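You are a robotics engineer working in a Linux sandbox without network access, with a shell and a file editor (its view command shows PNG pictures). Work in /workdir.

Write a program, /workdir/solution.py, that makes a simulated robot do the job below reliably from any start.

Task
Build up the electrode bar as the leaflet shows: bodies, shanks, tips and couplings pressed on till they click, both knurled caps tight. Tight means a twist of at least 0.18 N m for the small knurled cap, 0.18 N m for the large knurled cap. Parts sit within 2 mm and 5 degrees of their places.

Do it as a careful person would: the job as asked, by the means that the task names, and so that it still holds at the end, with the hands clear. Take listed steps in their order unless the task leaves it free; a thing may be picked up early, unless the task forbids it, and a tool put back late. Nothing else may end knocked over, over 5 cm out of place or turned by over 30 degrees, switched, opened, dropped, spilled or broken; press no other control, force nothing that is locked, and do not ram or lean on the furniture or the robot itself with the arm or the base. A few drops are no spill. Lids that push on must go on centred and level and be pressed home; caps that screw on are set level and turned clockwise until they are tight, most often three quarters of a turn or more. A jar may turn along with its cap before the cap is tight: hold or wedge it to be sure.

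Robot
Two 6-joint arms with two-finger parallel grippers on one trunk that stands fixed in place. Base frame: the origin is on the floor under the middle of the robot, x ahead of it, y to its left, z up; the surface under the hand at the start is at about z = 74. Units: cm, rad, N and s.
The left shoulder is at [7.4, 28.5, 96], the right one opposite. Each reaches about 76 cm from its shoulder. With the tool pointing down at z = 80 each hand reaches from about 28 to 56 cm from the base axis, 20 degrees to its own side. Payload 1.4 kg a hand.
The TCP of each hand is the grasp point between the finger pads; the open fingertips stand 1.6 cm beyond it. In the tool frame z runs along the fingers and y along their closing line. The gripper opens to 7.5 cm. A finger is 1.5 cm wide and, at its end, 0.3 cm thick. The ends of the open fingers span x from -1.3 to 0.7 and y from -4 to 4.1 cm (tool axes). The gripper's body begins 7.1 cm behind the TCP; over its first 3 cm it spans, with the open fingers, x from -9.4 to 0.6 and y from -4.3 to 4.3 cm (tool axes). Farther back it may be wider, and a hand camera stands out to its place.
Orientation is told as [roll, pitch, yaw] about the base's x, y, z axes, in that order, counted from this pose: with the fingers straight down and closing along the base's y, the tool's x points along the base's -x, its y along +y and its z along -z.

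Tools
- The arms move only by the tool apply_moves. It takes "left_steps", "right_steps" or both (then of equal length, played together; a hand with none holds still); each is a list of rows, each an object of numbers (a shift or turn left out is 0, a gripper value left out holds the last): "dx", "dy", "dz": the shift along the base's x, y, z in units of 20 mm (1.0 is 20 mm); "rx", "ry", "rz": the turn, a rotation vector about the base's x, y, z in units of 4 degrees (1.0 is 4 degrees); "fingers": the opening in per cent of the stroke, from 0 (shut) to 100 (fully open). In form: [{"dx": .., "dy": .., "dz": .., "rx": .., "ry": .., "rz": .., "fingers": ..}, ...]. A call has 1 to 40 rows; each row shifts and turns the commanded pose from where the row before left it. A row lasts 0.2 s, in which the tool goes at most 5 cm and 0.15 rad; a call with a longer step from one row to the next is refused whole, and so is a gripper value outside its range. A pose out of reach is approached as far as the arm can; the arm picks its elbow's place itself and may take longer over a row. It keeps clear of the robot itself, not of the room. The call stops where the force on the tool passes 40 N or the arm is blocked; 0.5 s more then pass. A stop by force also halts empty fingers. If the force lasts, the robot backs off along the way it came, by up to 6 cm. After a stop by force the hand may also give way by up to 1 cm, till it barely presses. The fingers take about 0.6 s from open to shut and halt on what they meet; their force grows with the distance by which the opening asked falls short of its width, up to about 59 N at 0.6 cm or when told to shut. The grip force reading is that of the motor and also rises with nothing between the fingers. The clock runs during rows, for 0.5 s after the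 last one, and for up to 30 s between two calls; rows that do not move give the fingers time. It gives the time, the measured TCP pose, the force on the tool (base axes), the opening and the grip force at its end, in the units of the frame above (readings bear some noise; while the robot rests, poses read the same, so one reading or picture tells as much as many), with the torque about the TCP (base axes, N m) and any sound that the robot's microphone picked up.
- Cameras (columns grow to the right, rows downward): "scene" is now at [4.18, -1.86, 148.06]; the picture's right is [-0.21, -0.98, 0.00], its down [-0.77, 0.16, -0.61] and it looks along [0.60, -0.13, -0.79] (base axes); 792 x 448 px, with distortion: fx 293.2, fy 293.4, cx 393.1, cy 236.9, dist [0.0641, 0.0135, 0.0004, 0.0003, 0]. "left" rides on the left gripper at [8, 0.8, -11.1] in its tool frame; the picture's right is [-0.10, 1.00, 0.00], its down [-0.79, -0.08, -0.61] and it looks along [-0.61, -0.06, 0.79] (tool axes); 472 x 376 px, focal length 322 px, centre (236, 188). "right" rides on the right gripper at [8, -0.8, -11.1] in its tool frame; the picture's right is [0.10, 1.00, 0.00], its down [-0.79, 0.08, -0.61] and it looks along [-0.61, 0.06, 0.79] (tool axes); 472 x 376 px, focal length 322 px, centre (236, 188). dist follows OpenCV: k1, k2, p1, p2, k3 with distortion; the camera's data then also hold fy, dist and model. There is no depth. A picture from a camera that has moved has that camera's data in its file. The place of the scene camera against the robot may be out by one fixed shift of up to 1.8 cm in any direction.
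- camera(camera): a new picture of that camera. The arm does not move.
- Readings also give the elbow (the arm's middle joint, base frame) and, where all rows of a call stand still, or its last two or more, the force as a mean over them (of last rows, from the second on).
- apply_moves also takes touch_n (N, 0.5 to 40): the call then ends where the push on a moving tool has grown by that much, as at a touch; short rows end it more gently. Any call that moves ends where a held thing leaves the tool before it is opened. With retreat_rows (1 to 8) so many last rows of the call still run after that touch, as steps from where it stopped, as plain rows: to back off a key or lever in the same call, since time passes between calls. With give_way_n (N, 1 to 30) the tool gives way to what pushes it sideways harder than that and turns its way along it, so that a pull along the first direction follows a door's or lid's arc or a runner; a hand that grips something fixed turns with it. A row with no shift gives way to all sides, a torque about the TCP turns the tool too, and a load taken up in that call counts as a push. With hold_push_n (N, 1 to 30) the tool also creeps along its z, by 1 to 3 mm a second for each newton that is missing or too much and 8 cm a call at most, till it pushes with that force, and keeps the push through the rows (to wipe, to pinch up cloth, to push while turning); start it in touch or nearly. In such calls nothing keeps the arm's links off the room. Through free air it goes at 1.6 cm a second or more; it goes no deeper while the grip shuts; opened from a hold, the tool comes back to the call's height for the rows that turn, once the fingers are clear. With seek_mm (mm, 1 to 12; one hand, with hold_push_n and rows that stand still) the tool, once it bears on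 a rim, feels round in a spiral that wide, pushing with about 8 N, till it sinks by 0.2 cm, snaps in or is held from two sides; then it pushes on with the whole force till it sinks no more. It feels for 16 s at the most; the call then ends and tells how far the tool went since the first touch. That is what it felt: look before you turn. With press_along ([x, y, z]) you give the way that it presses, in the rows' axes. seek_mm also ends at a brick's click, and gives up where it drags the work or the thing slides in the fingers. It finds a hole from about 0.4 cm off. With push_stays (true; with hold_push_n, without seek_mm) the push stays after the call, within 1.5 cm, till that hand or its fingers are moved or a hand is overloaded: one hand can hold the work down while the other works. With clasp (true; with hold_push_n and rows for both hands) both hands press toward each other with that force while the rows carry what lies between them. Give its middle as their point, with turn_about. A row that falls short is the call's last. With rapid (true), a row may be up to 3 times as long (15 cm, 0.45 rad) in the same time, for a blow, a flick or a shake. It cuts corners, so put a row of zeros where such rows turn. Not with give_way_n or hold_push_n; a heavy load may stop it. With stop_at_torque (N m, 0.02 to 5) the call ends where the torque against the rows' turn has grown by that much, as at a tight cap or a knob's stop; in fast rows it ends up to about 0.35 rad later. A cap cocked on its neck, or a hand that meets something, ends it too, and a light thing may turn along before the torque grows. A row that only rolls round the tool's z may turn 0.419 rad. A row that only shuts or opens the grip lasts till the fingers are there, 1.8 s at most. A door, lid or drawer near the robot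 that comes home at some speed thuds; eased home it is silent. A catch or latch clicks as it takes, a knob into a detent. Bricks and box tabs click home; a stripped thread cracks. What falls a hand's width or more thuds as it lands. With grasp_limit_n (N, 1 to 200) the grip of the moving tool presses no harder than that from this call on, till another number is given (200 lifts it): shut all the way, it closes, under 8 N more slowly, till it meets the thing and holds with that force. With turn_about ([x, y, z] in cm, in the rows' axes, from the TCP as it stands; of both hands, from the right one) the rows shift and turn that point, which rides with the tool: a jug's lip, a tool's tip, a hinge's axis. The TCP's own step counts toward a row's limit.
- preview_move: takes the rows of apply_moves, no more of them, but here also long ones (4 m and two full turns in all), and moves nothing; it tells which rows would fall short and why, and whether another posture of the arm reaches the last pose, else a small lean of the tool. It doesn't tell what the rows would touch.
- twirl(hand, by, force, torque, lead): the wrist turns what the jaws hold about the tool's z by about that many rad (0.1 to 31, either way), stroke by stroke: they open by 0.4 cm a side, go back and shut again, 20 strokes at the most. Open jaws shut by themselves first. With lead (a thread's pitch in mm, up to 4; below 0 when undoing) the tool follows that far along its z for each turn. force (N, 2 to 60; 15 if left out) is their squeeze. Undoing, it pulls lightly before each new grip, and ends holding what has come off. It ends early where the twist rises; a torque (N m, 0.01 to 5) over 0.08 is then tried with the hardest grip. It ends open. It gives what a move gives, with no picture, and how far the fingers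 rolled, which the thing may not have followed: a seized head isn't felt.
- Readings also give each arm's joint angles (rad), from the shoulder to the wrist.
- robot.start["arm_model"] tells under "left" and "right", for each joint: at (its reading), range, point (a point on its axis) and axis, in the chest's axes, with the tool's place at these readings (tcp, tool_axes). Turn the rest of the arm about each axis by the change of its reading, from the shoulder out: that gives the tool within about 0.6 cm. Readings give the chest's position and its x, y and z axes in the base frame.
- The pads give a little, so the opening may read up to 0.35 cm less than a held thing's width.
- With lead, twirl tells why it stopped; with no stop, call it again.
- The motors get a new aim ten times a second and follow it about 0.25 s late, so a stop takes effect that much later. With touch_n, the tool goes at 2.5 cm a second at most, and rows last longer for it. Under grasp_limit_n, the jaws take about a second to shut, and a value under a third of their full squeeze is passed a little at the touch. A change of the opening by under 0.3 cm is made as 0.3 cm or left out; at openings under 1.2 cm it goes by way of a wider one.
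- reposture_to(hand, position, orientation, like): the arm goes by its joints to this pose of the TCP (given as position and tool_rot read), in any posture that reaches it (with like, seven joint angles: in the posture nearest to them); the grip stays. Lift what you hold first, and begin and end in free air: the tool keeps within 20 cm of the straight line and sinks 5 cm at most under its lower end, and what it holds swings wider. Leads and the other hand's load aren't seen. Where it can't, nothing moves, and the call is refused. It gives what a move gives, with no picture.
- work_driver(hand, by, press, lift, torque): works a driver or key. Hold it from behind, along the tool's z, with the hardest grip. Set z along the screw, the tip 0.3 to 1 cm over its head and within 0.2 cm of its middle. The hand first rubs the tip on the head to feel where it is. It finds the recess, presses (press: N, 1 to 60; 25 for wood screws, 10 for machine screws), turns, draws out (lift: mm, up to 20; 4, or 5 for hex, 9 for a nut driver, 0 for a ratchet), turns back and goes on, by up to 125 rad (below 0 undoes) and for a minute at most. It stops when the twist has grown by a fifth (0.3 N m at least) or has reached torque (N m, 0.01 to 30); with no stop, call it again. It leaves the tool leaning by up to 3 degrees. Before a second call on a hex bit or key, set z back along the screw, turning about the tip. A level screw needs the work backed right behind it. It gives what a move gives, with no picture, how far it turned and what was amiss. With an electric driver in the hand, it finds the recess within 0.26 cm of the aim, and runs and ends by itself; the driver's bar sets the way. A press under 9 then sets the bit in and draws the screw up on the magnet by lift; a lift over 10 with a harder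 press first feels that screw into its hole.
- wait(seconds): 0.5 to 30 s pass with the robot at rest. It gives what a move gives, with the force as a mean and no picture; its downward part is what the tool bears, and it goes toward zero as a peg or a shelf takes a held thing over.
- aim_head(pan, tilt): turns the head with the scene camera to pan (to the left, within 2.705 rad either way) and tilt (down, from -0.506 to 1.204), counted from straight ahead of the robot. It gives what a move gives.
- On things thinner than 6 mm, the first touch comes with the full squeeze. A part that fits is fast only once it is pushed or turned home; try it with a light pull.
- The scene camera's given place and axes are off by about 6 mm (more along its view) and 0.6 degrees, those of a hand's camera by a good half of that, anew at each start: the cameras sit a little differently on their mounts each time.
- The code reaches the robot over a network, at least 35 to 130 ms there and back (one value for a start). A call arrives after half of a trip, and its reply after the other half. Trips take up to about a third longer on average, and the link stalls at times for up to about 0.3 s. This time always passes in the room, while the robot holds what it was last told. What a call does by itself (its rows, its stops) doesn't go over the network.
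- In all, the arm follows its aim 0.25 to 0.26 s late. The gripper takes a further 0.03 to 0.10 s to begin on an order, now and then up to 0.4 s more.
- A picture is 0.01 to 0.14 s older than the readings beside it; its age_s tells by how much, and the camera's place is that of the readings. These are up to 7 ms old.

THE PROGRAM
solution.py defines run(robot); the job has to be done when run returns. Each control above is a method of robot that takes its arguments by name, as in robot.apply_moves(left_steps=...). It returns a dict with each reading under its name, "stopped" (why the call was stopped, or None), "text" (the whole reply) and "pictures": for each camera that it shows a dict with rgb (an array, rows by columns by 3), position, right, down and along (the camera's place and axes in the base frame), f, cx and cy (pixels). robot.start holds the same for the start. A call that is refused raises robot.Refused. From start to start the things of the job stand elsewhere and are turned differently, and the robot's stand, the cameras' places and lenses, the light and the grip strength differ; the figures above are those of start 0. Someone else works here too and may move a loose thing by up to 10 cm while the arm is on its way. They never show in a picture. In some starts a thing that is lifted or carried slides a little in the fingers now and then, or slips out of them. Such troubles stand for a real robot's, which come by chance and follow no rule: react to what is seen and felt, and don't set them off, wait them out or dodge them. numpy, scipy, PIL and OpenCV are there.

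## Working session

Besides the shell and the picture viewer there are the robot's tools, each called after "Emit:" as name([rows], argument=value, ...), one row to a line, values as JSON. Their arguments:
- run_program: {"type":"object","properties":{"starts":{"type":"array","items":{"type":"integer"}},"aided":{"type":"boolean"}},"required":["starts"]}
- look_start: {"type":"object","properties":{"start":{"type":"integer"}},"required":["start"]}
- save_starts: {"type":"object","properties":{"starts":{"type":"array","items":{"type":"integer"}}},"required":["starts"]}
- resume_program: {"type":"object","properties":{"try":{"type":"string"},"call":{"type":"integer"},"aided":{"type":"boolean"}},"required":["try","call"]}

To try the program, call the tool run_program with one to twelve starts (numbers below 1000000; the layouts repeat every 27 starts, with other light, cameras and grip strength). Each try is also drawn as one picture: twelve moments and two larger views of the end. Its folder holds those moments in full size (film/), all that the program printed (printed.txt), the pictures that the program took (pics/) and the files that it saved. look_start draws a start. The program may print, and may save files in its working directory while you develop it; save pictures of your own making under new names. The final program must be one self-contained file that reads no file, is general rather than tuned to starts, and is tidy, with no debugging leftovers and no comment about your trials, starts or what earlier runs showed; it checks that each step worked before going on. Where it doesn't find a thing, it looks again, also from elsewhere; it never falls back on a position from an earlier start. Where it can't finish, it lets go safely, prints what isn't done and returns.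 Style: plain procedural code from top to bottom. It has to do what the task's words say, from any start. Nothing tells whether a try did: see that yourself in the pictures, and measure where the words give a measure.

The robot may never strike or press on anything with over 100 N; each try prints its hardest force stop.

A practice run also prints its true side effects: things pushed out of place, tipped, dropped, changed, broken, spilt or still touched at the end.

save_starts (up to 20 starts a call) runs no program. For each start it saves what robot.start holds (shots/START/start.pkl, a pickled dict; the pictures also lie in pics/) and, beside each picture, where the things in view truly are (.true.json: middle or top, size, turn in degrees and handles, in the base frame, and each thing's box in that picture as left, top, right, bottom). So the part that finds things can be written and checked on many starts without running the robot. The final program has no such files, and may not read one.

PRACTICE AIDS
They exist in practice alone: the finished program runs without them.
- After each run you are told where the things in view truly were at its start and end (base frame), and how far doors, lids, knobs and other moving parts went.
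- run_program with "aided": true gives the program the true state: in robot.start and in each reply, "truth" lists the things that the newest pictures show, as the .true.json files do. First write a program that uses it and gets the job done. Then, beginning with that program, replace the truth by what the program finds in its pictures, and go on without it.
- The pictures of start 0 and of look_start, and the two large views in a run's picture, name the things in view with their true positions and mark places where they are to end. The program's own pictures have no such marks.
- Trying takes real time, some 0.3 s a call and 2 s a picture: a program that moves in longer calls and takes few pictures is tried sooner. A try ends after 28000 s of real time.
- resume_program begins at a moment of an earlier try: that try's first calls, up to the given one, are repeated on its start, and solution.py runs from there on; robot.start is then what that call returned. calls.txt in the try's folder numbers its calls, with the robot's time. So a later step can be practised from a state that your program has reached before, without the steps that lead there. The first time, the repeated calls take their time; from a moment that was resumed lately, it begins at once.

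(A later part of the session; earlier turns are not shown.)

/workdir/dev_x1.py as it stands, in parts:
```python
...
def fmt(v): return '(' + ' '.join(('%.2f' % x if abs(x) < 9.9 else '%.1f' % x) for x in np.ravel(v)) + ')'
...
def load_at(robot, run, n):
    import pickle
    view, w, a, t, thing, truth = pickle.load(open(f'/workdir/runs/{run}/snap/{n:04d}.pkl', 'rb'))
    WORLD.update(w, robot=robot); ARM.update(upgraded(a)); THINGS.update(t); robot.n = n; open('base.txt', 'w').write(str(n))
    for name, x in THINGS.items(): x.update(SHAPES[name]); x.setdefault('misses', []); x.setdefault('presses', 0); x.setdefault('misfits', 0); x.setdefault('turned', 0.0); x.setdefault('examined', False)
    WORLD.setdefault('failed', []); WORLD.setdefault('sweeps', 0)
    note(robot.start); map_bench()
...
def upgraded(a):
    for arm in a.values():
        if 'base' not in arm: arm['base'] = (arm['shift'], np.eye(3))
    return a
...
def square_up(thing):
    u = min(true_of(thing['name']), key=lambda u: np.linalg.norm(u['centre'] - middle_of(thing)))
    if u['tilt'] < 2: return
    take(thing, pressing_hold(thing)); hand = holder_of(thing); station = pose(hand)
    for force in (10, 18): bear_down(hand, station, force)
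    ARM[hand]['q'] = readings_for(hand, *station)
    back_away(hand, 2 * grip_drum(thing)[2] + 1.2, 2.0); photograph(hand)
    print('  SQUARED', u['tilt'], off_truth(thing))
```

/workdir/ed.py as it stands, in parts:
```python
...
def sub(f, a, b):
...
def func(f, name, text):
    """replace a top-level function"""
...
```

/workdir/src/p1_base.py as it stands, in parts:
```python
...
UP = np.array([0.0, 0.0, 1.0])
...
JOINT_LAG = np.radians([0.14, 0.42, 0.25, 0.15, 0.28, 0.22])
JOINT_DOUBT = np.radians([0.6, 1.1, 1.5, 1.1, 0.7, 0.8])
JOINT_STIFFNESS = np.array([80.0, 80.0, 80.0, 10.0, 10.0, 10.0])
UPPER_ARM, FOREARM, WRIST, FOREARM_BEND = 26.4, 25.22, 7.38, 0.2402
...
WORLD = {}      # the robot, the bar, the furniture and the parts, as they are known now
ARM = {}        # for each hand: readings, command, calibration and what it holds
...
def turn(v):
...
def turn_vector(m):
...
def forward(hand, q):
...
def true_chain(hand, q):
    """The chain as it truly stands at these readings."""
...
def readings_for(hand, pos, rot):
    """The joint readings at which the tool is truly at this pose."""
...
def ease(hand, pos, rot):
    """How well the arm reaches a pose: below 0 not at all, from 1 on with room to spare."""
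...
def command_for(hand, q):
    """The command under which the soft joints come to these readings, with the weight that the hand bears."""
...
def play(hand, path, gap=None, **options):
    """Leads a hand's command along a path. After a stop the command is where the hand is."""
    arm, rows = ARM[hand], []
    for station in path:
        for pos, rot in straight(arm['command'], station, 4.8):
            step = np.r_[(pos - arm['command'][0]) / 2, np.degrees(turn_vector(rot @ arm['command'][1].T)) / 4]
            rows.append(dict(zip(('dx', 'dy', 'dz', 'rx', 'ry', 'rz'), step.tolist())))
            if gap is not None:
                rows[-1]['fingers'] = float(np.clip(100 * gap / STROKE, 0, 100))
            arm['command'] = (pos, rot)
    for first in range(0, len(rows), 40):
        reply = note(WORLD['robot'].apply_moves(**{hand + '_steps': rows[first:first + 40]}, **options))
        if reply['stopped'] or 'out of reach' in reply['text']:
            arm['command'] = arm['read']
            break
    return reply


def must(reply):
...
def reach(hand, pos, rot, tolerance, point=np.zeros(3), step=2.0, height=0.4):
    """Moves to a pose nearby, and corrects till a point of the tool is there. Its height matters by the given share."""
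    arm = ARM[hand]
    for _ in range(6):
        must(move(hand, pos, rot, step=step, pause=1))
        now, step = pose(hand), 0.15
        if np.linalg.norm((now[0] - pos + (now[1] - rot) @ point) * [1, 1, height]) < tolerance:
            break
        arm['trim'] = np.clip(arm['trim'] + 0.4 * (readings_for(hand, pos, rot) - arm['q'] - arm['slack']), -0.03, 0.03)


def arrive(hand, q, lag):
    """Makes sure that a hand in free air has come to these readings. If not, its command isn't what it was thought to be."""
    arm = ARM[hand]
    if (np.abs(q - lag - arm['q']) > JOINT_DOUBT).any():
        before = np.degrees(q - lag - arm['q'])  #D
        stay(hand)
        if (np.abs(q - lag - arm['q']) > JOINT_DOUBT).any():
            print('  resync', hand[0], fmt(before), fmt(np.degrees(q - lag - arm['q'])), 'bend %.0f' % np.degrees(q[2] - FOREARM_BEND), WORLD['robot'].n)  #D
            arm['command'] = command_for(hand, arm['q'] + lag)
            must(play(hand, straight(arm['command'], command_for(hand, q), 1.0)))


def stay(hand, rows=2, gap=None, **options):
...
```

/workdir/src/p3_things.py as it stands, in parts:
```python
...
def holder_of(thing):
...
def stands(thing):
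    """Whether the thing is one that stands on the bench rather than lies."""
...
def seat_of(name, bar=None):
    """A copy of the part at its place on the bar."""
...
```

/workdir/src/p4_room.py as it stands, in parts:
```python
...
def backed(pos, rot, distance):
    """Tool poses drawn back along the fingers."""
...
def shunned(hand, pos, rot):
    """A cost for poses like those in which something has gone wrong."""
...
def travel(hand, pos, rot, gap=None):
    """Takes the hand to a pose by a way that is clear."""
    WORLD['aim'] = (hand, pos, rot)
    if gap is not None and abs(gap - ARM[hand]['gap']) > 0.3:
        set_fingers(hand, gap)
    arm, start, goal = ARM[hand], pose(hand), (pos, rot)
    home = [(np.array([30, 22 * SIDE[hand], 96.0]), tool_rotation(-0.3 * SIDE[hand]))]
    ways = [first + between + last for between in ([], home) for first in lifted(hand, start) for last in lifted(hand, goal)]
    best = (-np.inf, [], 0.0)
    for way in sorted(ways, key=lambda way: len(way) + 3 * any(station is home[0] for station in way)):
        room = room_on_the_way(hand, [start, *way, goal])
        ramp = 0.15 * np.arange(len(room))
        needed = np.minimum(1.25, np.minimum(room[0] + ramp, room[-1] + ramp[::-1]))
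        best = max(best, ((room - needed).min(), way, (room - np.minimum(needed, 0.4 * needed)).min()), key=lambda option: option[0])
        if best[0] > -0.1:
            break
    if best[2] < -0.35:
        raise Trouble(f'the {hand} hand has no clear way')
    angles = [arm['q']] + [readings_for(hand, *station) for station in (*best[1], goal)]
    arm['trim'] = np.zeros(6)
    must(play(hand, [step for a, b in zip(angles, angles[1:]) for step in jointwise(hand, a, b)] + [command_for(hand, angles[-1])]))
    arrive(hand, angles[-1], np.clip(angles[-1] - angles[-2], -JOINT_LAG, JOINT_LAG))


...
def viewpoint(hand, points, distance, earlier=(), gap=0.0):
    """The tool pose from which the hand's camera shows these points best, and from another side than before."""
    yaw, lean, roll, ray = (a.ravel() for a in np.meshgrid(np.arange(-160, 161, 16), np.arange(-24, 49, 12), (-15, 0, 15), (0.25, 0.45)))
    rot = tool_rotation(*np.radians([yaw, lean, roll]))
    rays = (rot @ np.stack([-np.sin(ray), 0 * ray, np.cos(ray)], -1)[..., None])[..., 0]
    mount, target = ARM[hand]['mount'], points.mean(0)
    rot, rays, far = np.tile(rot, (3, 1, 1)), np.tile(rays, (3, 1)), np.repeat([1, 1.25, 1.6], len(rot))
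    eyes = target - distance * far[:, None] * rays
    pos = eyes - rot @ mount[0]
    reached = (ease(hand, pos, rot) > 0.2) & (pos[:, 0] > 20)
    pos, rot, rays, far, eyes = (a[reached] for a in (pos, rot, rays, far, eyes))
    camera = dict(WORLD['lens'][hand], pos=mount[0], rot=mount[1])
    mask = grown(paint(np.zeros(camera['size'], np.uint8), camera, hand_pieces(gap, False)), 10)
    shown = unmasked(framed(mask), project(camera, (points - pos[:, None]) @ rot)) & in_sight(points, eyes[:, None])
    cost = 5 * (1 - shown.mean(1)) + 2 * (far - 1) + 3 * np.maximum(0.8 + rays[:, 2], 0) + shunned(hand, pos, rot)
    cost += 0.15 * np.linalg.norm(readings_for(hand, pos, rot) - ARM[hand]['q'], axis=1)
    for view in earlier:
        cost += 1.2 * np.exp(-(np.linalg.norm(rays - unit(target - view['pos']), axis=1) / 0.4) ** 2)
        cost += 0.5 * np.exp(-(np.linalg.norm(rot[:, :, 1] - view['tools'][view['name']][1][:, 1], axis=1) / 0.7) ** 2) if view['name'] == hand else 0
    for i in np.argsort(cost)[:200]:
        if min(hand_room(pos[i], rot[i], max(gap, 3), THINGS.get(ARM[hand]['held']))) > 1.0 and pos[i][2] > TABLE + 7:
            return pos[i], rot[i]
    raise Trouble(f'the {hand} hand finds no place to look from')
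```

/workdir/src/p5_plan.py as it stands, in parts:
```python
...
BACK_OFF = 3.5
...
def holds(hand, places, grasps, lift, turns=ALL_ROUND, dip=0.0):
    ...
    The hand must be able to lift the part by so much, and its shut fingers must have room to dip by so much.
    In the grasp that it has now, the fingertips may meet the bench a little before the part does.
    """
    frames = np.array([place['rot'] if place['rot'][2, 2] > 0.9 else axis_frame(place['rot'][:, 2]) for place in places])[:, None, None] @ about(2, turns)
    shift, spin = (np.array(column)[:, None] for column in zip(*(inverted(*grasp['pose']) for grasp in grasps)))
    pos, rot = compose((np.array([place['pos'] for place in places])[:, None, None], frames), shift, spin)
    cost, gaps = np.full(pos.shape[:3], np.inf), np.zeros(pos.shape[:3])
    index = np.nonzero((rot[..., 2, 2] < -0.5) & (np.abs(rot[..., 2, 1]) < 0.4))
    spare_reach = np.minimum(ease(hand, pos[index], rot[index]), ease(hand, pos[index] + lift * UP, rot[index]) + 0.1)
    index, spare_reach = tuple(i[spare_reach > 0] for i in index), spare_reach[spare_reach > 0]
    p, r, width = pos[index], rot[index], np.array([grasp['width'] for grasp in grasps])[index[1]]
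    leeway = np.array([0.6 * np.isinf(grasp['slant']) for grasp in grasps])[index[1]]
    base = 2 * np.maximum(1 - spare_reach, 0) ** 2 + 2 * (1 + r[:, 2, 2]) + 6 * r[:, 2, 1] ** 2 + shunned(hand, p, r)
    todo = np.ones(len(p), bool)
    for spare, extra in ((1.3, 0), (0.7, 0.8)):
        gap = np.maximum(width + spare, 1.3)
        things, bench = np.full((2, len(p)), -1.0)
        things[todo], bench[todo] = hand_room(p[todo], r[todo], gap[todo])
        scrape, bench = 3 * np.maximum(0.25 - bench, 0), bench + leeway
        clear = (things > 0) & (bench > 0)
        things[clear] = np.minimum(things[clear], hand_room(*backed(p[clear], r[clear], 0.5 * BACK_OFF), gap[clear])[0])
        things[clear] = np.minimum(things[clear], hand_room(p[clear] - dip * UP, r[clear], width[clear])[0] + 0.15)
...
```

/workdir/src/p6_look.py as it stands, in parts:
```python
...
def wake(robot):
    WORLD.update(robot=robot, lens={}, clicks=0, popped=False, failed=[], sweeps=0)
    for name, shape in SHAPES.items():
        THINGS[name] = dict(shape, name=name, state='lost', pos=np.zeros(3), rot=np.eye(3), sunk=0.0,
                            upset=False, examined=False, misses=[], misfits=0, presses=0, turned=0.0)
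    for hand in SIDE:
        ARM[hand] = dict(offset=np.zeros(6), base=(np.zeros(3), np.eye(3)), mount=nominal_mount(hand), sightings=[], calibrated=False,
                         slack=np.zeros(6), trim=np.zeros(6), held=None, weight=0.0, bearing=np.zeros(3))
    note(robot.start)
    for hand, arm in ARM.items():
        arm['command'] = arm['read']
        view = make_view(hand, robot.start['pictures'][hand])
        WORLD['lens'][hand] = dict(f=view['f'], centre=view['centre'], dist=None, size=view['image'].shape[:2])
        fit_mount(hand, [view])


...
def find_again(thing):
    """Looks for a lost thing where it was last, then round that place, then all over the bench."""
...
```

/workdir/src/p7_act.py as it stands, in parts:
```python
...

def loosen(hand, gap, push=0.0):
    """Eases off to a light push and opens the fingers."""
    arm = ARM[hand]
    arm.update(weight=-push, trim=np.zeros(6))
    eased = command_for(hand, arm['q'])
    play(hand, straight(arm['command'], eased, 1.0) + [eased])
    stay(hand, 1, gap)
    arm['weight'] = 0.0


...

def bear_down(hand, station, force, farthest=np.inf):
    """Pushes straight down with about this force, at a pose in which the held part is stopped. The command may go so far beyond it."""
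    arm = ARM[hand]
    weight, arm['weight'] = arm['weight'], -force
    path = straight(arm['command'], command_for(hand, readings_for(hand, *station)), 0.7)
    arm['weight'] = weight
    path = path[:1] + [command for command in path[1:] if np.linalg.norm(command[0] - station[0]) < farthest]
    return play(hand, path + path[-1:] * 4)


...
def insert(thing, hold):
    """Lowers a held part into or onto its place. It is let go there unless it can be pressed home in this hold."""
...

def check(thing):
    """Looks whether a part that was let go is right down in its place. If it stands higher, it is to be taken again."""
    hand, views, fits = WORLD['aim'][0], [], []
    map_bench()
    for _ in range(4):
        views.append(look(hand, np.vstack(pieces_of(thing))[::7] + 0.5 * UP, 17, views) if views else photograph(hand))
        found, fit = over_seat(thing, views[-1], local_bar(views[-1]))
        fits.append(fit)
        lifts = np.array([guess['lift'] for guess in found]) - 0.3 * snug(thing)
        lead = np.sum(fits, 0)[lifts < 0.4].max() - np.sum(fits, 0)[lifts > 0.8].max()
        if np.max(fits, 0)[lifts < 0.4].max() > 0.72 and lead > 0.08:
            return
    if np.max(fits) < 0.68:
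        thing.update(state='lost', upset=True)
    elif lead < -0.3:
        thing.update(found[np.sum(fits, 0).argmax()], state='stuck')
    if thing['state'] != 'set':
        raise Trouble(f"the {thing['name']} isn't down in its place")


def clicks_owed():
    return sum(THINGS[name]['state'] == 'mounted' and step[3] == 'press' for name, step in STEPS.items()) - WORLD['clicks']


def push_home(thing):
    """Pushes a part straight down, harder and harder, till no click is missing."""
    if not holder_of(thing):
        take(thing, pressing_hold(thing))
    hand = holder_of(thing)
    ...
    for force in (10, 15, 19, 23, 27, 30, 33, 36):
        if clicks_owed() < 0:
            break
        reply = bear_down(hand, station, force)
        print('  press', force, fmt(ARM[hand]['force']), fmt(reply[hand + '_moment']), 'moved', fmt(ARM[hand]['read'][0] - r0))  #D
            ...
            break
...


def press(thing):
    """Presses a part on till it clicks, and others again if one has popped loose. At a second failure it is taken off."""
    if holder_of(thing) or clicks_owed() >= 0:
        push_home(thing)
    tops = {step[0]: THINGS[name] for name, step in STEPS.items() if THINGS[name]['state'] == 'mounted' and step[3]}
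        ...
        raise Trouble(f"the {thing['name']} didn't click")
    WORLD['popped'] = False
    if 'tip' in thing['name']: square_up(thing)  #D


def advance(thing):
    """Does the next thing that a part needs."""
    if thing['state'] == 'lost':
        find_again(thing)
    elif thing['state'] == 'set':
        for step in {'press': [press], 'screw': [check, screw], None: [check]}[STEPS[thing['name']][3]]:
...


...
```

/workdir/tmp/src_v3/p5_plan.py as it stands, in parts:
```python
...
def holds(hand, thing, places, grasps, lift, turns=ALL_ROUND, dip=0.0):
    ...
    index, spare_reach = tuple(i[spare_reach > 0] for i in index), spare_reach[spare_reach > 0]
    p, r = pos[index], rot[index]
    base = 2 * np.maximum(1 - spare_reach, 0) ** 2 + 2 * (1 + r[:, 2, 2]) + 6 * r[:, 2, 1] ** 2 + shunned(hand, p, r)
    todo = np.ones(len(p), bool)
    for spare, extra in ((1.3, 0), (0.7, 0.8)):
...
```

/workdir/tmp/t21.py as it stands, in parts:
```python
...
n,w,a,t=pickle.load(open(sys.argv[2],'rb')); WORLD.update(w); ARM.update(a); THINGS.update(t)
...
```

```bash
cd /workdir; cat ed.py; cp -r src src_048; python3 - <<'E'
import sys; sys.path.insert(0,'/workdir')
from ed import *
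func('p1','command_for','''def command_for(hand, q, weight=None):
    """The command under which the soft joints come to these readings, with a weight on the hand: by default the one it bears."""
    arm = ARM[hand]
    pos, rot, points, axes = true_chain(hand, q)
    levers = np.cross(axes, pos + rot @ arm['bearing'] - points)[:, 2] / 100
    return forward(hand, q + levers * (arm['weight'] if weight is None else weight) / JOINT_STIFFNESS)
''')
func('p1','straight','''def partway(start, end, share):
    return start[0] + share * (end[0] - start[0]), turn(share * turn_vector(end[1] @ start[1].T)) @ start[1]


def straight(start, end, step):
    """The poses along a straight line."""
    count = int(max(np.linalg.norm(end[0] - start[0]) / step, np.linalg.norm(turn_vector(end[1] @ start[1].T)) / 0.145)) + 1
    return [partway(start, end, share) for share in np.arange(1, count + 1) / count]
''')
sub('p1','''"""Leads a hand's command along a path. After a stop the command is where the hand is."""''','''"""Leads a hand's command along a path. After a stop the command is about where the hand is, and presses a little."""''')
sub('p1',"""            arm['command'] = arm['read']
""","""            arm.update(command=command_for(hand, arm['q'], -np.clip(arm['force'][2], 0, 3)), arrivals=0)
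""")
sub('p1',"- arm['q'] - arm['slack']), -0.03, 0.03)","- arm['q'] - arm['slack']), -0.05, 0.05)")
func('p1','arrive','''def arrive(hand, q, lag):
    """Ends a move to these readings in free air. Each arrival since the last stop tells more of where the command stands."""
    arm = ARM[hand]
    shown = command_for(hand, arm['q'] + lag)
    astray = np.linalg.norm(shown[0] - arm['command'][0])
    if astray > 1.5 or arm['arrivals'] < 3: print('  resync', hand[0], arm['arrivals'], fmt(shown[0] - arm['command'][0]), fmt(np.degrees(turn_vector(shown[1] @ arm['command'][1].T))), 'bend %.0f' % np.degrees(q[2] - FOREARM_BEND), WORLD['robot'].n)  #D
    arm['arrivals'] = 1 if astray > 1.5 else arm['arrivals'] + 1
    arm['command'] = partway(arm['command'], shown, 1 / arm['arrivals'])
    if astray / arm['arrivals'] > 0.3:
        must(play(hand, straight(arm['command'], command_for(hand, q), 1.0)))
''')
sub('p1',"JOINT_DOUBT = np.radians([0.6, 1.1, 1.5, 1.1, 0.7, 0.8])\n","")
sub('p6',"held=None, weight=0.0, bearing=np.zeros(3))","held=None, weight=0.0, bearing=np.zeros(3), arrivals=20)")
sub('p4',"""    for way in sorted(ways, key=lambda way: len(way) + 3 * any(station is home[0] for station in way)):
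""","""    for way in sorted(ways, key=lambda way: sum(1 + 3 * (station is home[0]) + 3 * (ease(hand, *station) < 0.2) for station in way)):
""")
sub('p4',"""    reached = (ease(hand, pos, rot) > 0.2) & (pos[:, 0] > 20)
    pos, rot, rays, far, eyes = (a[reached] for a in (pos, rot, rays, far, eyes))
""","""    spare_reach = ease(hand, pos, rot)
    reached = (spare_reach > 0.2) & (pos[:, 0] > 20)
    pos, rot, rays, far, eyes, spare_reach = (a[reached] for a in (pos, rot, rays, far, eyes, spare_reach))
""")
sub('p4',"""    cost += 0.15 * np.linalg.norm(readings_for(hand, pos, rot) - ARM[hand]['q'], axis=1)
""","""    cost += 0.15 * np.linalg.norm(readings_for(hand, pos, rot) - ARM[hand]['q'], axis=1) + 1.5 * np.maximum(0.5 - spare_reach, 0)
""")
sub('p5',"""    spare_reach = np.minimum(ease(hand, pos[index], rot[index]), ease(hand, pos[index] + lift * UP, rot[index]) + 0.1)
""","""    p, r = pos[index], rot[index]
    spare_reach = np.min([ease(hand, p, r), ease(hand, p + lift * UP, r) + 0.1, ease(hand, *backed(p, r, BACK_OFF)) + 0.1], axis=0)
""")
sub('p5',"""    base = 2 * np.maximum(1 - spare_reach, 0) ** 2 + 2 * (1 + r[:, 2, 2]) + 6 * r[:, 2, 1] ** 2 + shunned(hand, p, r)
""","""    base = 2 * np.maximum(1 - spare_reach, 0) ** 2 + 6 * np.maximum(0.4 - spare_reach, 0)
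    base += 2 * (1 + r[:, 2, 2]) + 6 * r[:, 2, 1] ** 2 + shunned(hand, p, r)
""")
func('p7','bear_down','''def bear_down(hand, station, force, farthest=np.inf):
    """Pushes straight down with about this force, at a pose in which the held part is stopped. The command may go so far beyond it."""
    path = straight(ARM[hand]['command'], command_for(hand, readings_for(hand, *station), -force), 0.7)
    path = path[:1] + [command for command in path[1:] if np.linalg.norm(command[0] - station[0]) < farthest]
    return play(hand, path + path[-1:] * 4)
''')
func('p7','loosen','''def loosen(hand, gap, push=0.0):
    """Eases off to a light push and opens the fingers."""
    arm = ARM[hand]
    arm.update(weight=0.0, trim=np.zeros(6))
    eased = command_for(hand, arm['q'], -push)
    play(hand, straight(arm['command'], eased, 1.0) + [eased])
    stay(hand, 1, gap)
''')
sub('p7','''def check(thing):
    """Looks whether a part that was let go is right down in its place. If it stands higher, it is to be taken again."""''','''def check(thing, in_doubt='set'):
    """Looks whether a part that was let go is right down in its place. If it stands higher, it is to be taken again."""''')
sub('p7',"""        thing.update(found[np.sum(fits, 0).argmax()], state='stuck')
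""","""        thing.update(found[np.sum(fits, 0).argmax()], state='stuck')
    else:
        thing['state'] = in_doubt
""")
sub('p7','''def clicks_owed():''','''def retrieve(thing):
    """Looks for a lost part: first in its place, if it was last near that."""
    seat = seat_of(thing['name'])
    if np.linalg.norm((thing['pos'] - seat['pos'])[:2]) < 2:
        thing.update(seat, state='set')
        with suppress(Trouble):
            check(thing, 'lost')
    if thing['state'] == 'lost':
        find_again(thing)


def clicks_owed():''')
sub('p7',"""    if thing['state'] == 'lost':
        find_again(thing)
    elif""","""    if thing['state'] == 'lost':
        retrieve(thing)
    elif""")
sub('p7','''    """Pushes a part straight down, harder and harder, till no click is missing."""''','''    """Pushes a part straight down, harder and harder, till no click is missing. After a mishap a click may be another part's."""''')
sub('p7',"""        if clicks_owed() < 0:
            break
        reply = bear_down""","""        if clicks_owed() < 0 and (force > 23 or not (thing['presses'] or WORLD['popped'])):
            break
        reply = bear_down""")
sub('p7',"""    WORLD['popped'] = False
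    if 'tip' in thing['name']: square_up(thing)  #D
""","""    WORLD.update(popped=False, clicks=WORLD['clicks'] + clicks_owed() + 1)
""")
sub('p7',"    if holder_of(thing) or clicks_owed() >= 0:\n","    if holder_of(thing) or clicks_owed() >= 0 or WORLD['popped']:\n")
E
sed -i "s/        if 'base' not in arm: arm\['base'\] = (arm\['shift'\], np.eye(3))/        arm.setdefault('arrivals', 0)/" dev_x1.py; sed -i '/^def square_up/,$d' dev_x1.py; grep -n "arm\['read'\]\|\['read'\]" src/*.py | cut -c1-140; cat src/p2_cam.py
```

```text
import glob, re
def _f(f):
    return glob.glob('/workdir/src/' + f + '*')[0] if f.startswith('p') else f
def sub(f, a, b):
    f = _f(f); s = open(f).read(); assert s.count(a) == 1, (f, a[:60], s.count(a)); open(f, 'w').write(s.replace(a, b))
def func(f, name, text):
    """replace a top-level function"""
    f = _f(f); s = open(f).read()
    m = re.search(r'^def ' + name + r'\(.*?\n(?=\n\n|\Z)', s, re.S | re.M); assert m, name
    open(f, 'w').write(s[:m.start()] + text.strip('\n') + '\n' + s[m.end():])
src/p1_base.py:162:        arm['read'] = (np.array(reply[hand + '_position'], float), rot)
src/p1_base.py:163:        q = inverse(hand, *arm['read'])
src/p6_look.py:15:        arm['command'] = arm['read']
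src/p7_act.py:346:    r0 = ARM[hand]['read'][0]; print('  lever %.1f reach %.1f' % (lever(*station), np.linalg.norm(station[0][:2] - [6, 30 
src/p7_act.py:351:        print('  press', force, fmt(ARM[hand]['force']), fmt(reply[hand + '_moment']), 'moved', fmt(ARM[hand]['read'][0] -


# ---------------------------------------------------------------------------------------------- pictures

FINGER_OUTLINE = np.array([[-4.54, 0.175, -3.04], [-0.757, -0.02, 1.31], [0.45, 0.013, 1.665], [0.545, 0.265, 1.63],
                           [0.62, 0.754, -1.208], [0.64, 1.733, -3.606]])


def nominal_mount(hand):
    """The pose of a hand's camera in its tool frame, by design."""
    s = SIDE[hand]
    axes = [[-0.0975 * s, 0.9952, 0], [-0.7872, -0.077 * s, -0.6118], [-0.6089, -0.0596 * s, 0.791]]
    return np.array([8.04, 0.79 * s, -11.03]), nearest_rotation(np.array(axes).T)


def make_view(name, picture):
    """A picture with its camera's pose and the state of the hands."""
    axes = nearest_rotation(np.array([picture['right'], picture['down'], picture['along']], float).T)
    view = dict(name=name, pos=np.array(picture['position'], float), rot=axes, f=picture['f'],
                centre=np.array([picture['cx'], picture['cy']]) - 0.5, dist=picture.get('dist'),
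                image=cv2.GaussianBlur(picture['rgb'].astype(np.float32), (0, 0), 0.6),
                hands={hand: (arm['q'] + arm['slack'], arm['gap']) for hand, arm in ARM.items()})
    place_view(view)
    return view


def place_view(view):
    """Sets the hands' and the camera's poses by the present calibration."""
    view['tools'] = {hand: true_chain(hand, q)[:2] for hand, (q, _) in view['hands'].items()}
    if view['name'] in ARM:
        pos, rot = view['tools'][view['name']]
        mount_pos, mount_rot = ARM[view['name']]['mount']
        view['pos'], view['rot'] = pos + rot @ mount_pos, rot @ mount_rot
    elif 'head' in WORLD:
        view['pos'], view['rot'] = compose(WORLD['bar'], *WORLD['head'])


def photograph(name):
    return make_view(name, note(WORLD['robot'].camera(camera=name))['pictures'][name])


def project(view, points):
    local = (points - view['pos']) @ view['rot']
    flat = local[..., :2] / np.maximum(local[..., 2:], 0.5)
    if view['dist'] is not None:
        r2 = np.minimum((flat ** 2).sum(-1, keepdims=True), 4)
        flat = flat * (1 + view['dist'][0] * r2 + view['dist'][1] * r2 ** 2)
    return flat * view['f'] + view['centre']


def at_height(view, pixels, height):
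    """The points at this height that the pixels show."""
    bent = flat = (np.asarray(pixels, float) - view['centre']) / view['f']
    for _ in range(0 if view['dist'] is None else 6):
        r2 = (flat ** 2).sum(-1, keepdims=True)
        flat = bent / (1 + view['dist'][0] * r2 + view['dist'][1] * r2 ** 2)
    rays = np.concatenate([flat, np.ones(flat.shape[:-1] + (1,))], -1) @ view['rot'].T
    return view['pos'] + rays * ((height - view['pos'][2]) / np.minimum(rays[..., 2:], -0.02))


def sample(image, pixels):
    grid = pixels.reshape(len(pixels), -1, 2).astype(np.float32)
    values = cv2.remap(image, grid[..., 0], grid[..., 1], cv2.INTER_LINEAR, borderMode=cv2.BORDER_REPLICATE)
    return values.reshape(pixels.shape[:-1] + image.shape[2:])


def unmasked(mask, pixels):
    """Which pixels lie in the picture and off the mask."""
    inside = ((pixels > 2) & (pixels < np.array(mask.shape[::-1]) - 3)).all(-1)
    index = np.rint(pixels * inside[..., None]).astype(int)
    return inside & (mask[index[..., 1], index[..., 0]] == 0)


def paint(mask, view, pieces, value=1):
    """Fills the outlines of convex pieces, each given by its corners. What lies behind the camera is cut off."""
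    for piece in pieces:
        depth = (piece - view['pos']) @ view['rot'][:, 2] - 2
        front, back = np.nonzero(np.outer(depth > 0, depth <= 0))
        cuts = piece[front] + (piece[back] - piece[front]) * (depth[front] / (depth[front] - depth[back]))[:, None]
        if (depth > 0).any():
            corners = np.rint(8 * project(view, np.vstack([piece[depth > 0], cuts]))).astype(np.int32)
            cv2.fillConvexPoly(mask, cv2.convexHull(corners), value, shift=3)
    return mask


def grown(mask, pixels):
    return cv2.dilate(mask, cv2.getStructuringElement(cv2.MORPH_ELLIPSE, (2 * pixels + 1,) * 2))


def framed(mask):
    """The mask with a border, in which things are cut off."""
    return np.pad(mask[14:-14, 14:-14], 14, constant_values=1)


def box_corners(low, high):
    return np.array([[x, y, z] for x in (low[0], high[0]) for y in (low[1], high[1]) for z in (low[2], high[2])], float)


def hand_pieces(gap, with_camera):
    """The gripper as convex pieces in its tool frame."""
    tip = np.array([[0.45, 0, 1.6], [-0.65, 0, 1.6], [0.45, 0.3, 1.6], [-0.65, 0.3, 1.6]])
    knee = np.array([[0.62, 0, -1.2], [-3.1, 0, -1.2], [0.62, 0.76, -1.2], [-3.1, 0.76, -1.2]])
    root = np.array([[0.7, 0, -5.8], [-7.4, 0, -5.8], [0.7, 2.7, -5.8], [-7.4, 2.7, -5.8]])
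    foot = box_corners((-9.4, 0, -9), (0.3, 2.7, -7.2))
    pieces = [(np.vstack(pair) + [0, gap / 2, 0]) * [1, s, 1]
              for pair in ((tip, knee), (knee, root), (root, foot)) for s in (1, -1)]
    pieces += [box_corners((-9.4, -5.2, -11), (0.3, 5.2, -7.2)), box_corners((-9.4, -3.3, -9), (0.9, 3.3, -6.5))]
    if with_camera:
        camera = box_corners((-0.95, -1.75, -0.95), (0.95, 1.75, 0.95)) @ about(1, 0.66) + [8.9, 0, -11.85]
        pieces += [box_corners((-7.6, -3.2, -27), (-1.1, 3.2, -11)), box_corners((-1, -1.2, -12.8), (8, 1.2, -11.4)), camera]
    return pieces


def arm_mask(view, margin=2):
    """The pixels that show the robot."""
    mask = np.zeros(view['image'].shape[:2], np.uint8)
    for hand, (q, gap) in view['hands'].items():
        pos, rot = view['tools'][hand]
        paint(mask, view, [pos + piece @ rot.T for piece in hand_pieces(gap, hand != view['name'])])
        if hand != view['name']:
            joints = true_chain(hand, q)[2]
            cube = box_corners((-4.5,) * 3, (4.5,) * 3)
            paint(mask, view, [np.vstack([a + cube, b + cube]) for a, b in zip(joints[1:4], joints[2:5])])
    return grown(mask, margin)


def edge_normals(view, points, along, outward):
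    """Where edge points lie in the picture, and their outward normals there."""
    pixels = project(view, points)
    normals = unit((project(view, points + 0.01 * along) - pixels)[:, ::-1] * [1, -1])
    return pixels, normals * np.sign(((project(view, points + 0.01 * outward) - pixels) * normals).sum(1))[:, None]


def find_edges(image, pixels, normals, reach, polarity):
    """How far along each normal the best edge lies, and its strength. The colour must change by the polarity."""
    offsets = np.arange(-reach - 1, reach + 1.01, 0.5)
    line = pixels[:, None] + offsets[:, None] * normals[:, None]
    aside = (normals[:, ::-1] * [1, -1])[:, None]
    profile = (sample(image, line) + sample(image, line + aside) + sample(image, line - aside)) / 3
    change, offsets = profile[:, 2:] - profile[:, :-2], offsets[1:-1]
    size = np.linalg.norm(change, axis=2) * ((change * polarity[:, None]).sum(2) >= 0)
    peaks = np.zeros_like(size)
    peaks[:, 1:-1] = size[:, 1:-1] * (size[:, 1:-1] >= size[:, 2:]) * (size[:, 1:-1] > size[:, :-2])
    best = np.argmax(np.minimum(peaks, 25) * np.exp(-(offsets / reach) ** 2), 1).clip(1, len(offsets) - 2)
    a, b, c = (size[np.arange(len(best)), best + i] for i in (-1, 0, 1))
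    return offsets[best] + 0.25 * np.clip((a - c) / np.minimum(a - 2 * b + c, -1e-3), -1, 1), peaks[np.arange(len(best)), best]


def edge_slopes(view, points, normals, pivot):
    """How far edge points move along their normals as they are shifted, or turned about the pivot."""
    local = (points - view['pos']) @ view['rot']
    depth = local[:, 2:]
    slope = np.hstack([normals, -(normals * local[:, :2]).sum(1, keepdims=True) / depth]) * view['f'] / depth @ view['rot'].T
    return np.hstack([slope, np.cross(points - pivot, slope)])


def robust_step(slopes, shifts, strengths, reach, prior, so_far):
    """The change of the unknowns that suits most edges, its information matrix and the share of edges that agree."""
    step = np.zeros(slopes.shape[1])
    trust = np.minimum(strengths / 12, 1) * (strengths > 3)
    for scale in np.maximum(np.array([0.5, 0.3, 0.15, 0.15]) * reach, 0.5):
        weights = 0.2 * trust / (1 + ((shifts - slopes @ step) / scale) ** 2) ** 2 / scale ** 2
        information = slopes.T @ (slopes * weights[:, None])
        step = np.linalg.solve(information + prior, slopes.T @ (weights * shifts) - prior @ so_far)
    return step, information, np.mean((np.abs(shifts - slopes @ step) < 0.9) & (strengths > 3))


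def spread(*sigmas):
    return np.diag(1 / np.array(sigmas, float) ** 2)


def fit_mount(hand, views):
    """Finds how the camera sits on the hand, from where its pictures show the open fingers."""
    views = [view for view in views if view['hands'][hand][1] > 1]
    counts = (14, 4, 3, 7, 12)
    line = np.vstack([a + (b - a) * (np.arange(n)[:, None] + 0.5) / n
                      for a, b, n in zip(FINGER_OUTLINE, FINGER_OUTLINE[1:], counts)])
    along = np.repeat(np.diff(FINGER_OUTLINE, axis=0), counts, axis=0)
    inner = np.arange(len(line)) < sum(counts[:2])
    nominal = nominal_mount(hand)

    def finger_edges(view, mount):
        gap = view['hands'][hand][1]
        seen = ~inner | (gap > 2.5)
        camera = dict(view, pos=mount[0], rot=mount[1])
        for s in (1, -1):
            points = (line[seen] + [0, gap / 2, 0]) * [1, s, 1]
            pixels = project(camera, points)
            ahead = project(camera, points + 0.01 * along[seen] * [1, s, 1]) - pixels
            yield camera, points, pixels, unit(ahead[:, ::-1] * [s, -s])

    shifts = np.stack(np.meshgrid(*[np.arange(-0.9, 0.91, 0.1)] * 3), -1).reshape(-1, 3)
    score = -8 * (shifts ** 2).sum(1)
    for view in views:
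        bright = np.log(view['image'].sum(2) + 20)
        for camera, points, _, normals in finger_edges(view, nominal):
            pixels = project(camera, points - shifts[:, None])
            score += np.clip(sample(bright, pixels + 2 * normals) - sample(bright, pixels - 2 * normals), -0.3, 0.3).sum(1)
    mount = (nominal[0] + shifts[np.argmax(score)], nominal[1])
    for reach in (4, 3, 2, 2):
        found = [(-edge_slopes(camera, points, normals, mount[0]),
                  *find_edges(view['image'], pixels, normals, reach, np.ones((len(points), 3))))
                 for view in views for camera, points, pixels, normals in finger_edges(view, mount)]
        so_far = np.r_[mount[0] - nominal[0], turn_vector(mount[1] @ nominal[1].T)]
        step, information, _ = robust_step(*map(np.concatenate, zip(*found)), reach, spread(.3, .3, .3, .004, .004, .004), so_far)
        mount = (mount[0] + step[:3], turn(step[3:]) @ mount[1])
    ARM[hand]['mount'] = mount
    ARM[hand]['mount seen'] = (so_far + step, information + spread(.3, .3, .3, .004, .004, .004))


# ---------------------------------------------------------------------------------------------- the bar

BAR_HALF = np.array([2.4, 15.66])
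BAR_TOP = 4.2
PLATE_HALF = np.array([4.83, 16.52])
PLATE_TOP = 0.8
HOLES = {'IN': (13.8, 0.5), 'LONG': (9.2, 0.81), 'SMALL': (3.2, 0.81),
         'LARGE': (-3.2, 0.81), 'SHORT': (-9.2, 0.81), 'OUT': (-13.8, 0.5)}


def bar_edge_table():
    """Points on the bar's edges, each with its direction, outward side, face and colour change."""
    rows = []

    def add(a, b, outward, face, polarity):
        a, b = np.array(a, float), np.array(b, float)
        count = max(2, round(np.linalg.norm(b - a) / 0.5))
        rows.extend((a + (b - a) * (i + 0.5) / count, unit(b - a), outward, face, polarity) for i in range(count))

    for half, z, on_top, polarity in ((BAR_HALF, BAR_TOP, True, (-1, 0, 0)), (BAR_HALF, PLATE_TOP, False, (-1, 0.5, 0.5)),
                                      (PLATE_HALF, PLATE_TOP, True, (0, 0, 0))):
        x, y = half
        for s in (1, -1):
            add((s * x, -y, z), (s * x, y, z), (s, 0, 0), UP if on_top else (s, 0, 0), polarity)
            add((-x, s * y, z), (x, s * y, z), (0, s, 0), UP if on_top else (0, s, 0), polarity)
    for y, radius in HOLES.values():
        for angle in np.arange(16) * np.pi / 8:
            out = np.array([np.cos(angle), np.sin(angle), 0])
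            rows.append(([0, y, BAR_TOP] + radius * out, np.cross(UP, out), out, UP, (0, 0, 0)))
        for s in (1, -1) if radius > 0.6 else ():
            x, z = -BAR_HALF[0], 3.24 + 0.69 * s
            add((x, y - 1.83, z), (x, y + 1.83, z), (0, 0, s), (-1, 0, 0), (0, -1, -1))
            add((x, y + 1.83 * s, 2.55), (x, y + 1.83 * s, 3.93), (0, s, 0), (-1, 0, 0), (0, -1, -1))
    return np.array([[np.array(v, float) for v in row] for row in rows]).transpose(1, 0, 2)


BAR_EDGES = bar_edge_table()


def hidden_by_box(points, eye, low, high):
    rays = np.where(np.abs(eye - points) < 1e-9, 1e-9, eye - points)
    a, b = (low - points) / rays, (high - points) / rays
    enter, leave = np.minimum(a, b).max(-1), np.maximum(a, b).min(-1)
    return (leave > enter) & (leave > 0) & (enter < 1)


def copper_evidence(view):
    """For each pixel, from -1 to 1: is it redder than the bench and the robot? Glare may be copper too."""
    log = np.log(view['image'] + 8)
    glare = np.minimum((view['image'][..., 0] - 240) / 10, 0.3)
    return np.clip(np.maximum((log[..., 0] - log[..., 1] - 0.15) * 6, glare), -1, 1)


def camera_on_bar(view):
    """The view with its camera's pose in the bar's frame."""
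    pos, rot = WORLD['bar']
    return dict(view, pos=rot.T @ (view['pos'] - pos), rot=rot.T @ view['rot'])


def aimed_at_bar(camera, mask):
    """An uncalibrated camera, turned till the bar's outline covers the copper in its picture."""
    copper = cv2.resize(copper_evidence(camera) * (mask == 0), None, fx=0.25, fy=0.25, interpolation=cv2.INTER_AREA)
    corners = box_corners((*-BAR_HALF, PLATE_TOP), (*BAR_HALF, BAR_TOP))
    turns = np.stack(np.meshgrid(np.arange(-9, 10), np.arange(-9, 10), np.arange(-8, 9, 2)), -1).reshape(-1, 3)
    rots = camera['rot'] @ turn(np.radians(turns))
    scores = -0.3 * (turns ** 2).sum(1)
    for i, rot in enumerate(rots):
        outline = cv2.convexHull((4 * (project(dict(camera, rot=rot), corners) - 1.5)).astype(np.int32))
        scores[i] += (copper * cv2.fillConvexPoly(np.zeros(copper.shape, np.uint8), outline, 1, shift=4)).sum()
    return dict(camera, rot=rots[np.argmax(scores)])


def fit_bar(camera, mask, reaches, prior):
    """Moves a camera, given in the bar's frame, till the bar's edges fit. Gives the agreement and the information."""
    points, along, outward, faces, polarity = BAR_EDGES
    start = camera['pos'], camera['rot']
    for reach in reaches:
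        pixels, normals = edge_normals(camera, points, along, outward)
        seen = (unit(camera['pos'] - points) * faces).sum(1) > 0.2
        seen &= ~hidden_by_box(points, camera['pos'], np.r_[0.02 - BAR_HALF, 0], np.r_[BAR_HALF, BAR_TOP] - 0.02)
        seen &= unmasked(mask, pixels) & ((points - camera['pos']) @ camera['rot'][:, 2] > 3)
        if seen.sum() < 30:
            return 0.0, None
        shifts, strengths = find_edges(camera['image'], pixels[seen], normals[seen], reach, polarity[seen])
        so_far = np.r_[camera['pos'] - start[0], turn_vector(camera['rot'] @ start[1].T)]
        slopes = -edge_slopes(camera, points[seen], normals[seen], camera['pos'])
        step, information, agreement = robust_step(slopes, shifts, strengths, reach, prior, so_far)
        camera['pos'], camera['rot'] = camera['pos'] + step[:3], turn(step[3:]) @ camera['rot']
    return agreement, information


def bench_grid(height, cell):
    x, y = np.meshgrid(np.arange(22, 90, cell), np.arange(-76, 60, cell), indexing='ij')
    return np.stack([x, y, np.full(x.shape, float(height))], -1)


def laid_out(view, channel, places):
    """What a channel of the picture holds at these places, or 0 where they are out of view."""
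    pixels = project(view, places)
    return sample(channel.astype(np.float32), pixels) * unmasked(np.zeros(channel.shape), pixels)


def best_rectangle(evidence, places, half, yaws):
    """The middle and the yaw of the rectangle that covers most evidence on a map, and the share that it covers."""
    cell = places[1, 0, 0] - places[0, 0, 0]
    reach = int(np.hypot(*half) / cell) + 1
    grid = np.stack(np.meshgrid(*[np.arange(-reach, reach + 1) * cell] * 2, indexing='ij'), -1)
    best = (-np.inf,)
    for yaw in yaws:
        kernel = (np.abs(grid @ about(2, yaw)[:2, :2]) < half).all(-1).astype(np.float32)
        cover = cv2.filter2D(evidence.astype(np.float32), -1, kernel / kernel.sum(), borderType=cv2.BORDER_CONSTANT)
        index = np.unravel_index(np.argmax(cover), cover.shape)
        best = max(best, (cover[index], yaw, tuple(places[index][:2])))
    return np.array(best[2]), best[1], best[0]


def find_bar(view):
    """Looks for the bar in a picture from the head, and measures the camera's pose against it."""
    places, mask = bench_grid(TABLE + BAR_TOP - 1, 0.4), arm_mask(view)
    copper = laid_out(view, copper_evidence(view) * (mask == 0), places)
    middle, yaw, share = best_rectangle(copper, places, BAR_HALF, np.radians(np.arange(-60, 61, 2)))
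    if share > 0.5:
        WORLD['bar'] = (np.r_[middle, TABLE], about(2, yaw))
        camera = camera_on_bar(view)
        fit_bar(camera, mask, (8, 6, 4, 3, 2, 2), spread(1.5, 1.5, 1.5, .01, .01, .01))
        WORLD['head'] = camera['pos'], camera['rot']
    return share > 0.5


# What an arm's six joint offsets and the two tilts of its base are like. Its second joint makes up for a tilt ahead.
ANGLE_MIX = np.eye(8) + np.outer(np.eye(8)[1], np.eye(8)[7])
ANGLE_MEAN = np.radians([0, 0.25, 0, 0, 0, 0, 0, -0.7])
ANGLE_LEEWAY = np.radians([0.5, 0.3, 0.4, 2.5, 2.5, 3.2, 0.3, 0.4])
HOME_LEEWAY = (0.15, 0.25, 0.15)


def arm_slopes(hand, q, point):
    """How a point of the tool shifts and turns with the arm's joint offsets and the tilt and shift of its base."""
    pos, rot, pivots, axes = true_chain(hand, q)
    pivots, axes = np.vstack([pivots, [ARM[hand]['base'][0]] * 2]), np.vstack([axes, np.eye(3)[:2]])
    return np.vstack([np.hstack([np.cross(axes, pos + rot @ point - pivots), axes]), np.eye(6)[:3]]).T


def calibrate():
    """Fits the bar's pose and each arm's joint offsets, base and camera mount to all sightings of the bar."""
    unknown = np.eye(38)
    for _ in range(3):
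        bar_pos, bar_rot = WORLD['bar']
        leeway = spread(1e-3, 1e-3, 1e-3, 1e-4) if 'floor' in WORLD else spread(3, 3, 0.05, 0.1)
        terms = [(unknown[:4], leeway, np.array([0, 0, (TABLE - bar_pos[2]) * ('floor' not in WORLD), 0]))]
        for i, (hand, arm) in enumerate(ARM.items()):
            model, mount = np.split(unknown[4 + 17 * i:21 + 17 * i], [11])
            nominal, (seen, information) = nominal_mount(hand), arm['mount seen']
            terms.append((mount, information, seen - np.r_[arm['mount'][0] - nominal[0], turn_vector(arm['mount'][1] @ nominal[1].T)]))
            angles = np.r_[arm['offset'], turn_vector(arm['base'][1])[:2]]
            terms.append((ANGLE_MIX @ model[:8], spread(*ANGLE_LEEWAY), ANGLE_MEAN - ANGLE_MIX @ angles))
            home = np.array([35, 25 * SIDE[hand], 90.0])
            q = inverse(hand, home, TOOL_DOWN)
            terms.append((arm_slopes(hand, q, np.zeros(3))[:3] @ model, spread(*HOME_LEEWAY), home - true_chain(hand, q)[0]))
            for q, camera_pos, camera_rot, covariance in arm['sightings']:
                tool = true_chain(hand, q)[:2]
                eye, measured = compose(tool, *arm['mount']), compose(WORLD['bar'], camera_pos, camera_rot)
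                error = np.r_[measured[0] - eye[0], turn_vector(measured[1] @ eye[1].T)]
                slopes = arm_slopes(hand, q, arm['mount'][0]) @ model + np.kron(np.eye(2), tool[1]) @ mount
                slopes[:3] -= unknown[:3]
                slopes[:, 3] = -np.r_[np.cross(UP, measured[0] - bar_pos), UP]
                both = np.kron(np.eye(2), bar_rot)
                weight = np.linalg.inv(both @ covariance @ both.T + np.diag([0.06 ** 2] * 3 + [0.0025 ** 2] * 3))
                terms.append((slopes, weight / (1 + error @ weight @ error / 20 * (len(arm['sightings']) > 3)), error))
        step = np.linalg.solve(sum(slopes.T @ weight @ slopes for slopes, weight, _ in terms),
                               sum(slopes.T @ weight @ error for slopes, weight, error in terms))
        WORLD['bar'] = (bar_pos + step[:3], about(2, step[3]) @ bar_rot)
        for arm, change in zip(ARM.values(), step[4:].reshape(2, 17)):
            arm['offset'] = arm['offset'] + change[:6]
            arm['base'] = (arm['base'][0] + change[8:11], turn(np.r_[change[6:8], 0]) @ arm['base'][1])
            arm['mount'] = (arm['mount'][0] + change[11:14], turn(change[14:]) @ arm['mount'][1])


def sight_bar(view, mask):
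    """Measures a hand camera's pose against the bar and keeps the sighting. Gives that camera, or None.

    The long edges fit anywhere along the bar, so the fit is begun at several places along it.
    """
    arm, starts, fits = ARM[view['name']], [camera_on_bar(view)], []
    span, leeway, least = (1.0, 0.02, 0.55) if arm['calibrated'] else (2.5, 0.05, 0.78)
    if not arm['calibrated']:
        starts.append(aimed_at_bar(starts[0], mask))
        for start in starts:
            fit_bar(start, mask, (12, 10, 8, 6), spread(1.5, 1.5, 1.5, .1, .1, .1))
    for start, shift in product(starts, np.arange(-span, span + 0.1, 0.5)):
        camera = dict(start, pos=start['pos'] + [0, shift, 0])
        agreement, information = fit_bar(camera, mask, (8, 5, 3, 2, 2), spread(*[25 * leeway] * 3, *[leeway] * 3))
        fits.append((agreement - 0.04 * (arm['calibrated'] and shift != 0), information, camera))
    agreement, information, camera = max(fits, key=lambda fit: fit[0])
    WORLD['last fits'] = [(fit[0], fit[2]['pos'][1] - starts[0]['pos'][1]) for fit in fits]  #D
    if agreement < least:
        return None
    doubt = max(abs(fit[2]['pos'][1] - camera['pos'][1]) for fit in fits if fit[0] > agreement - 0.04)
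    covariance = np.linalg.inv(information + spread(2, 2, 2, .2, .2, .2)) + np.diag([0, doubt ** 2, 0, 0, 0, 0])
    arm['sightings'].append((view['hands'][view['name']][0], camera['pos'], camera['rot'], covariance))
    return dict(camera, doubt=doubt)
```

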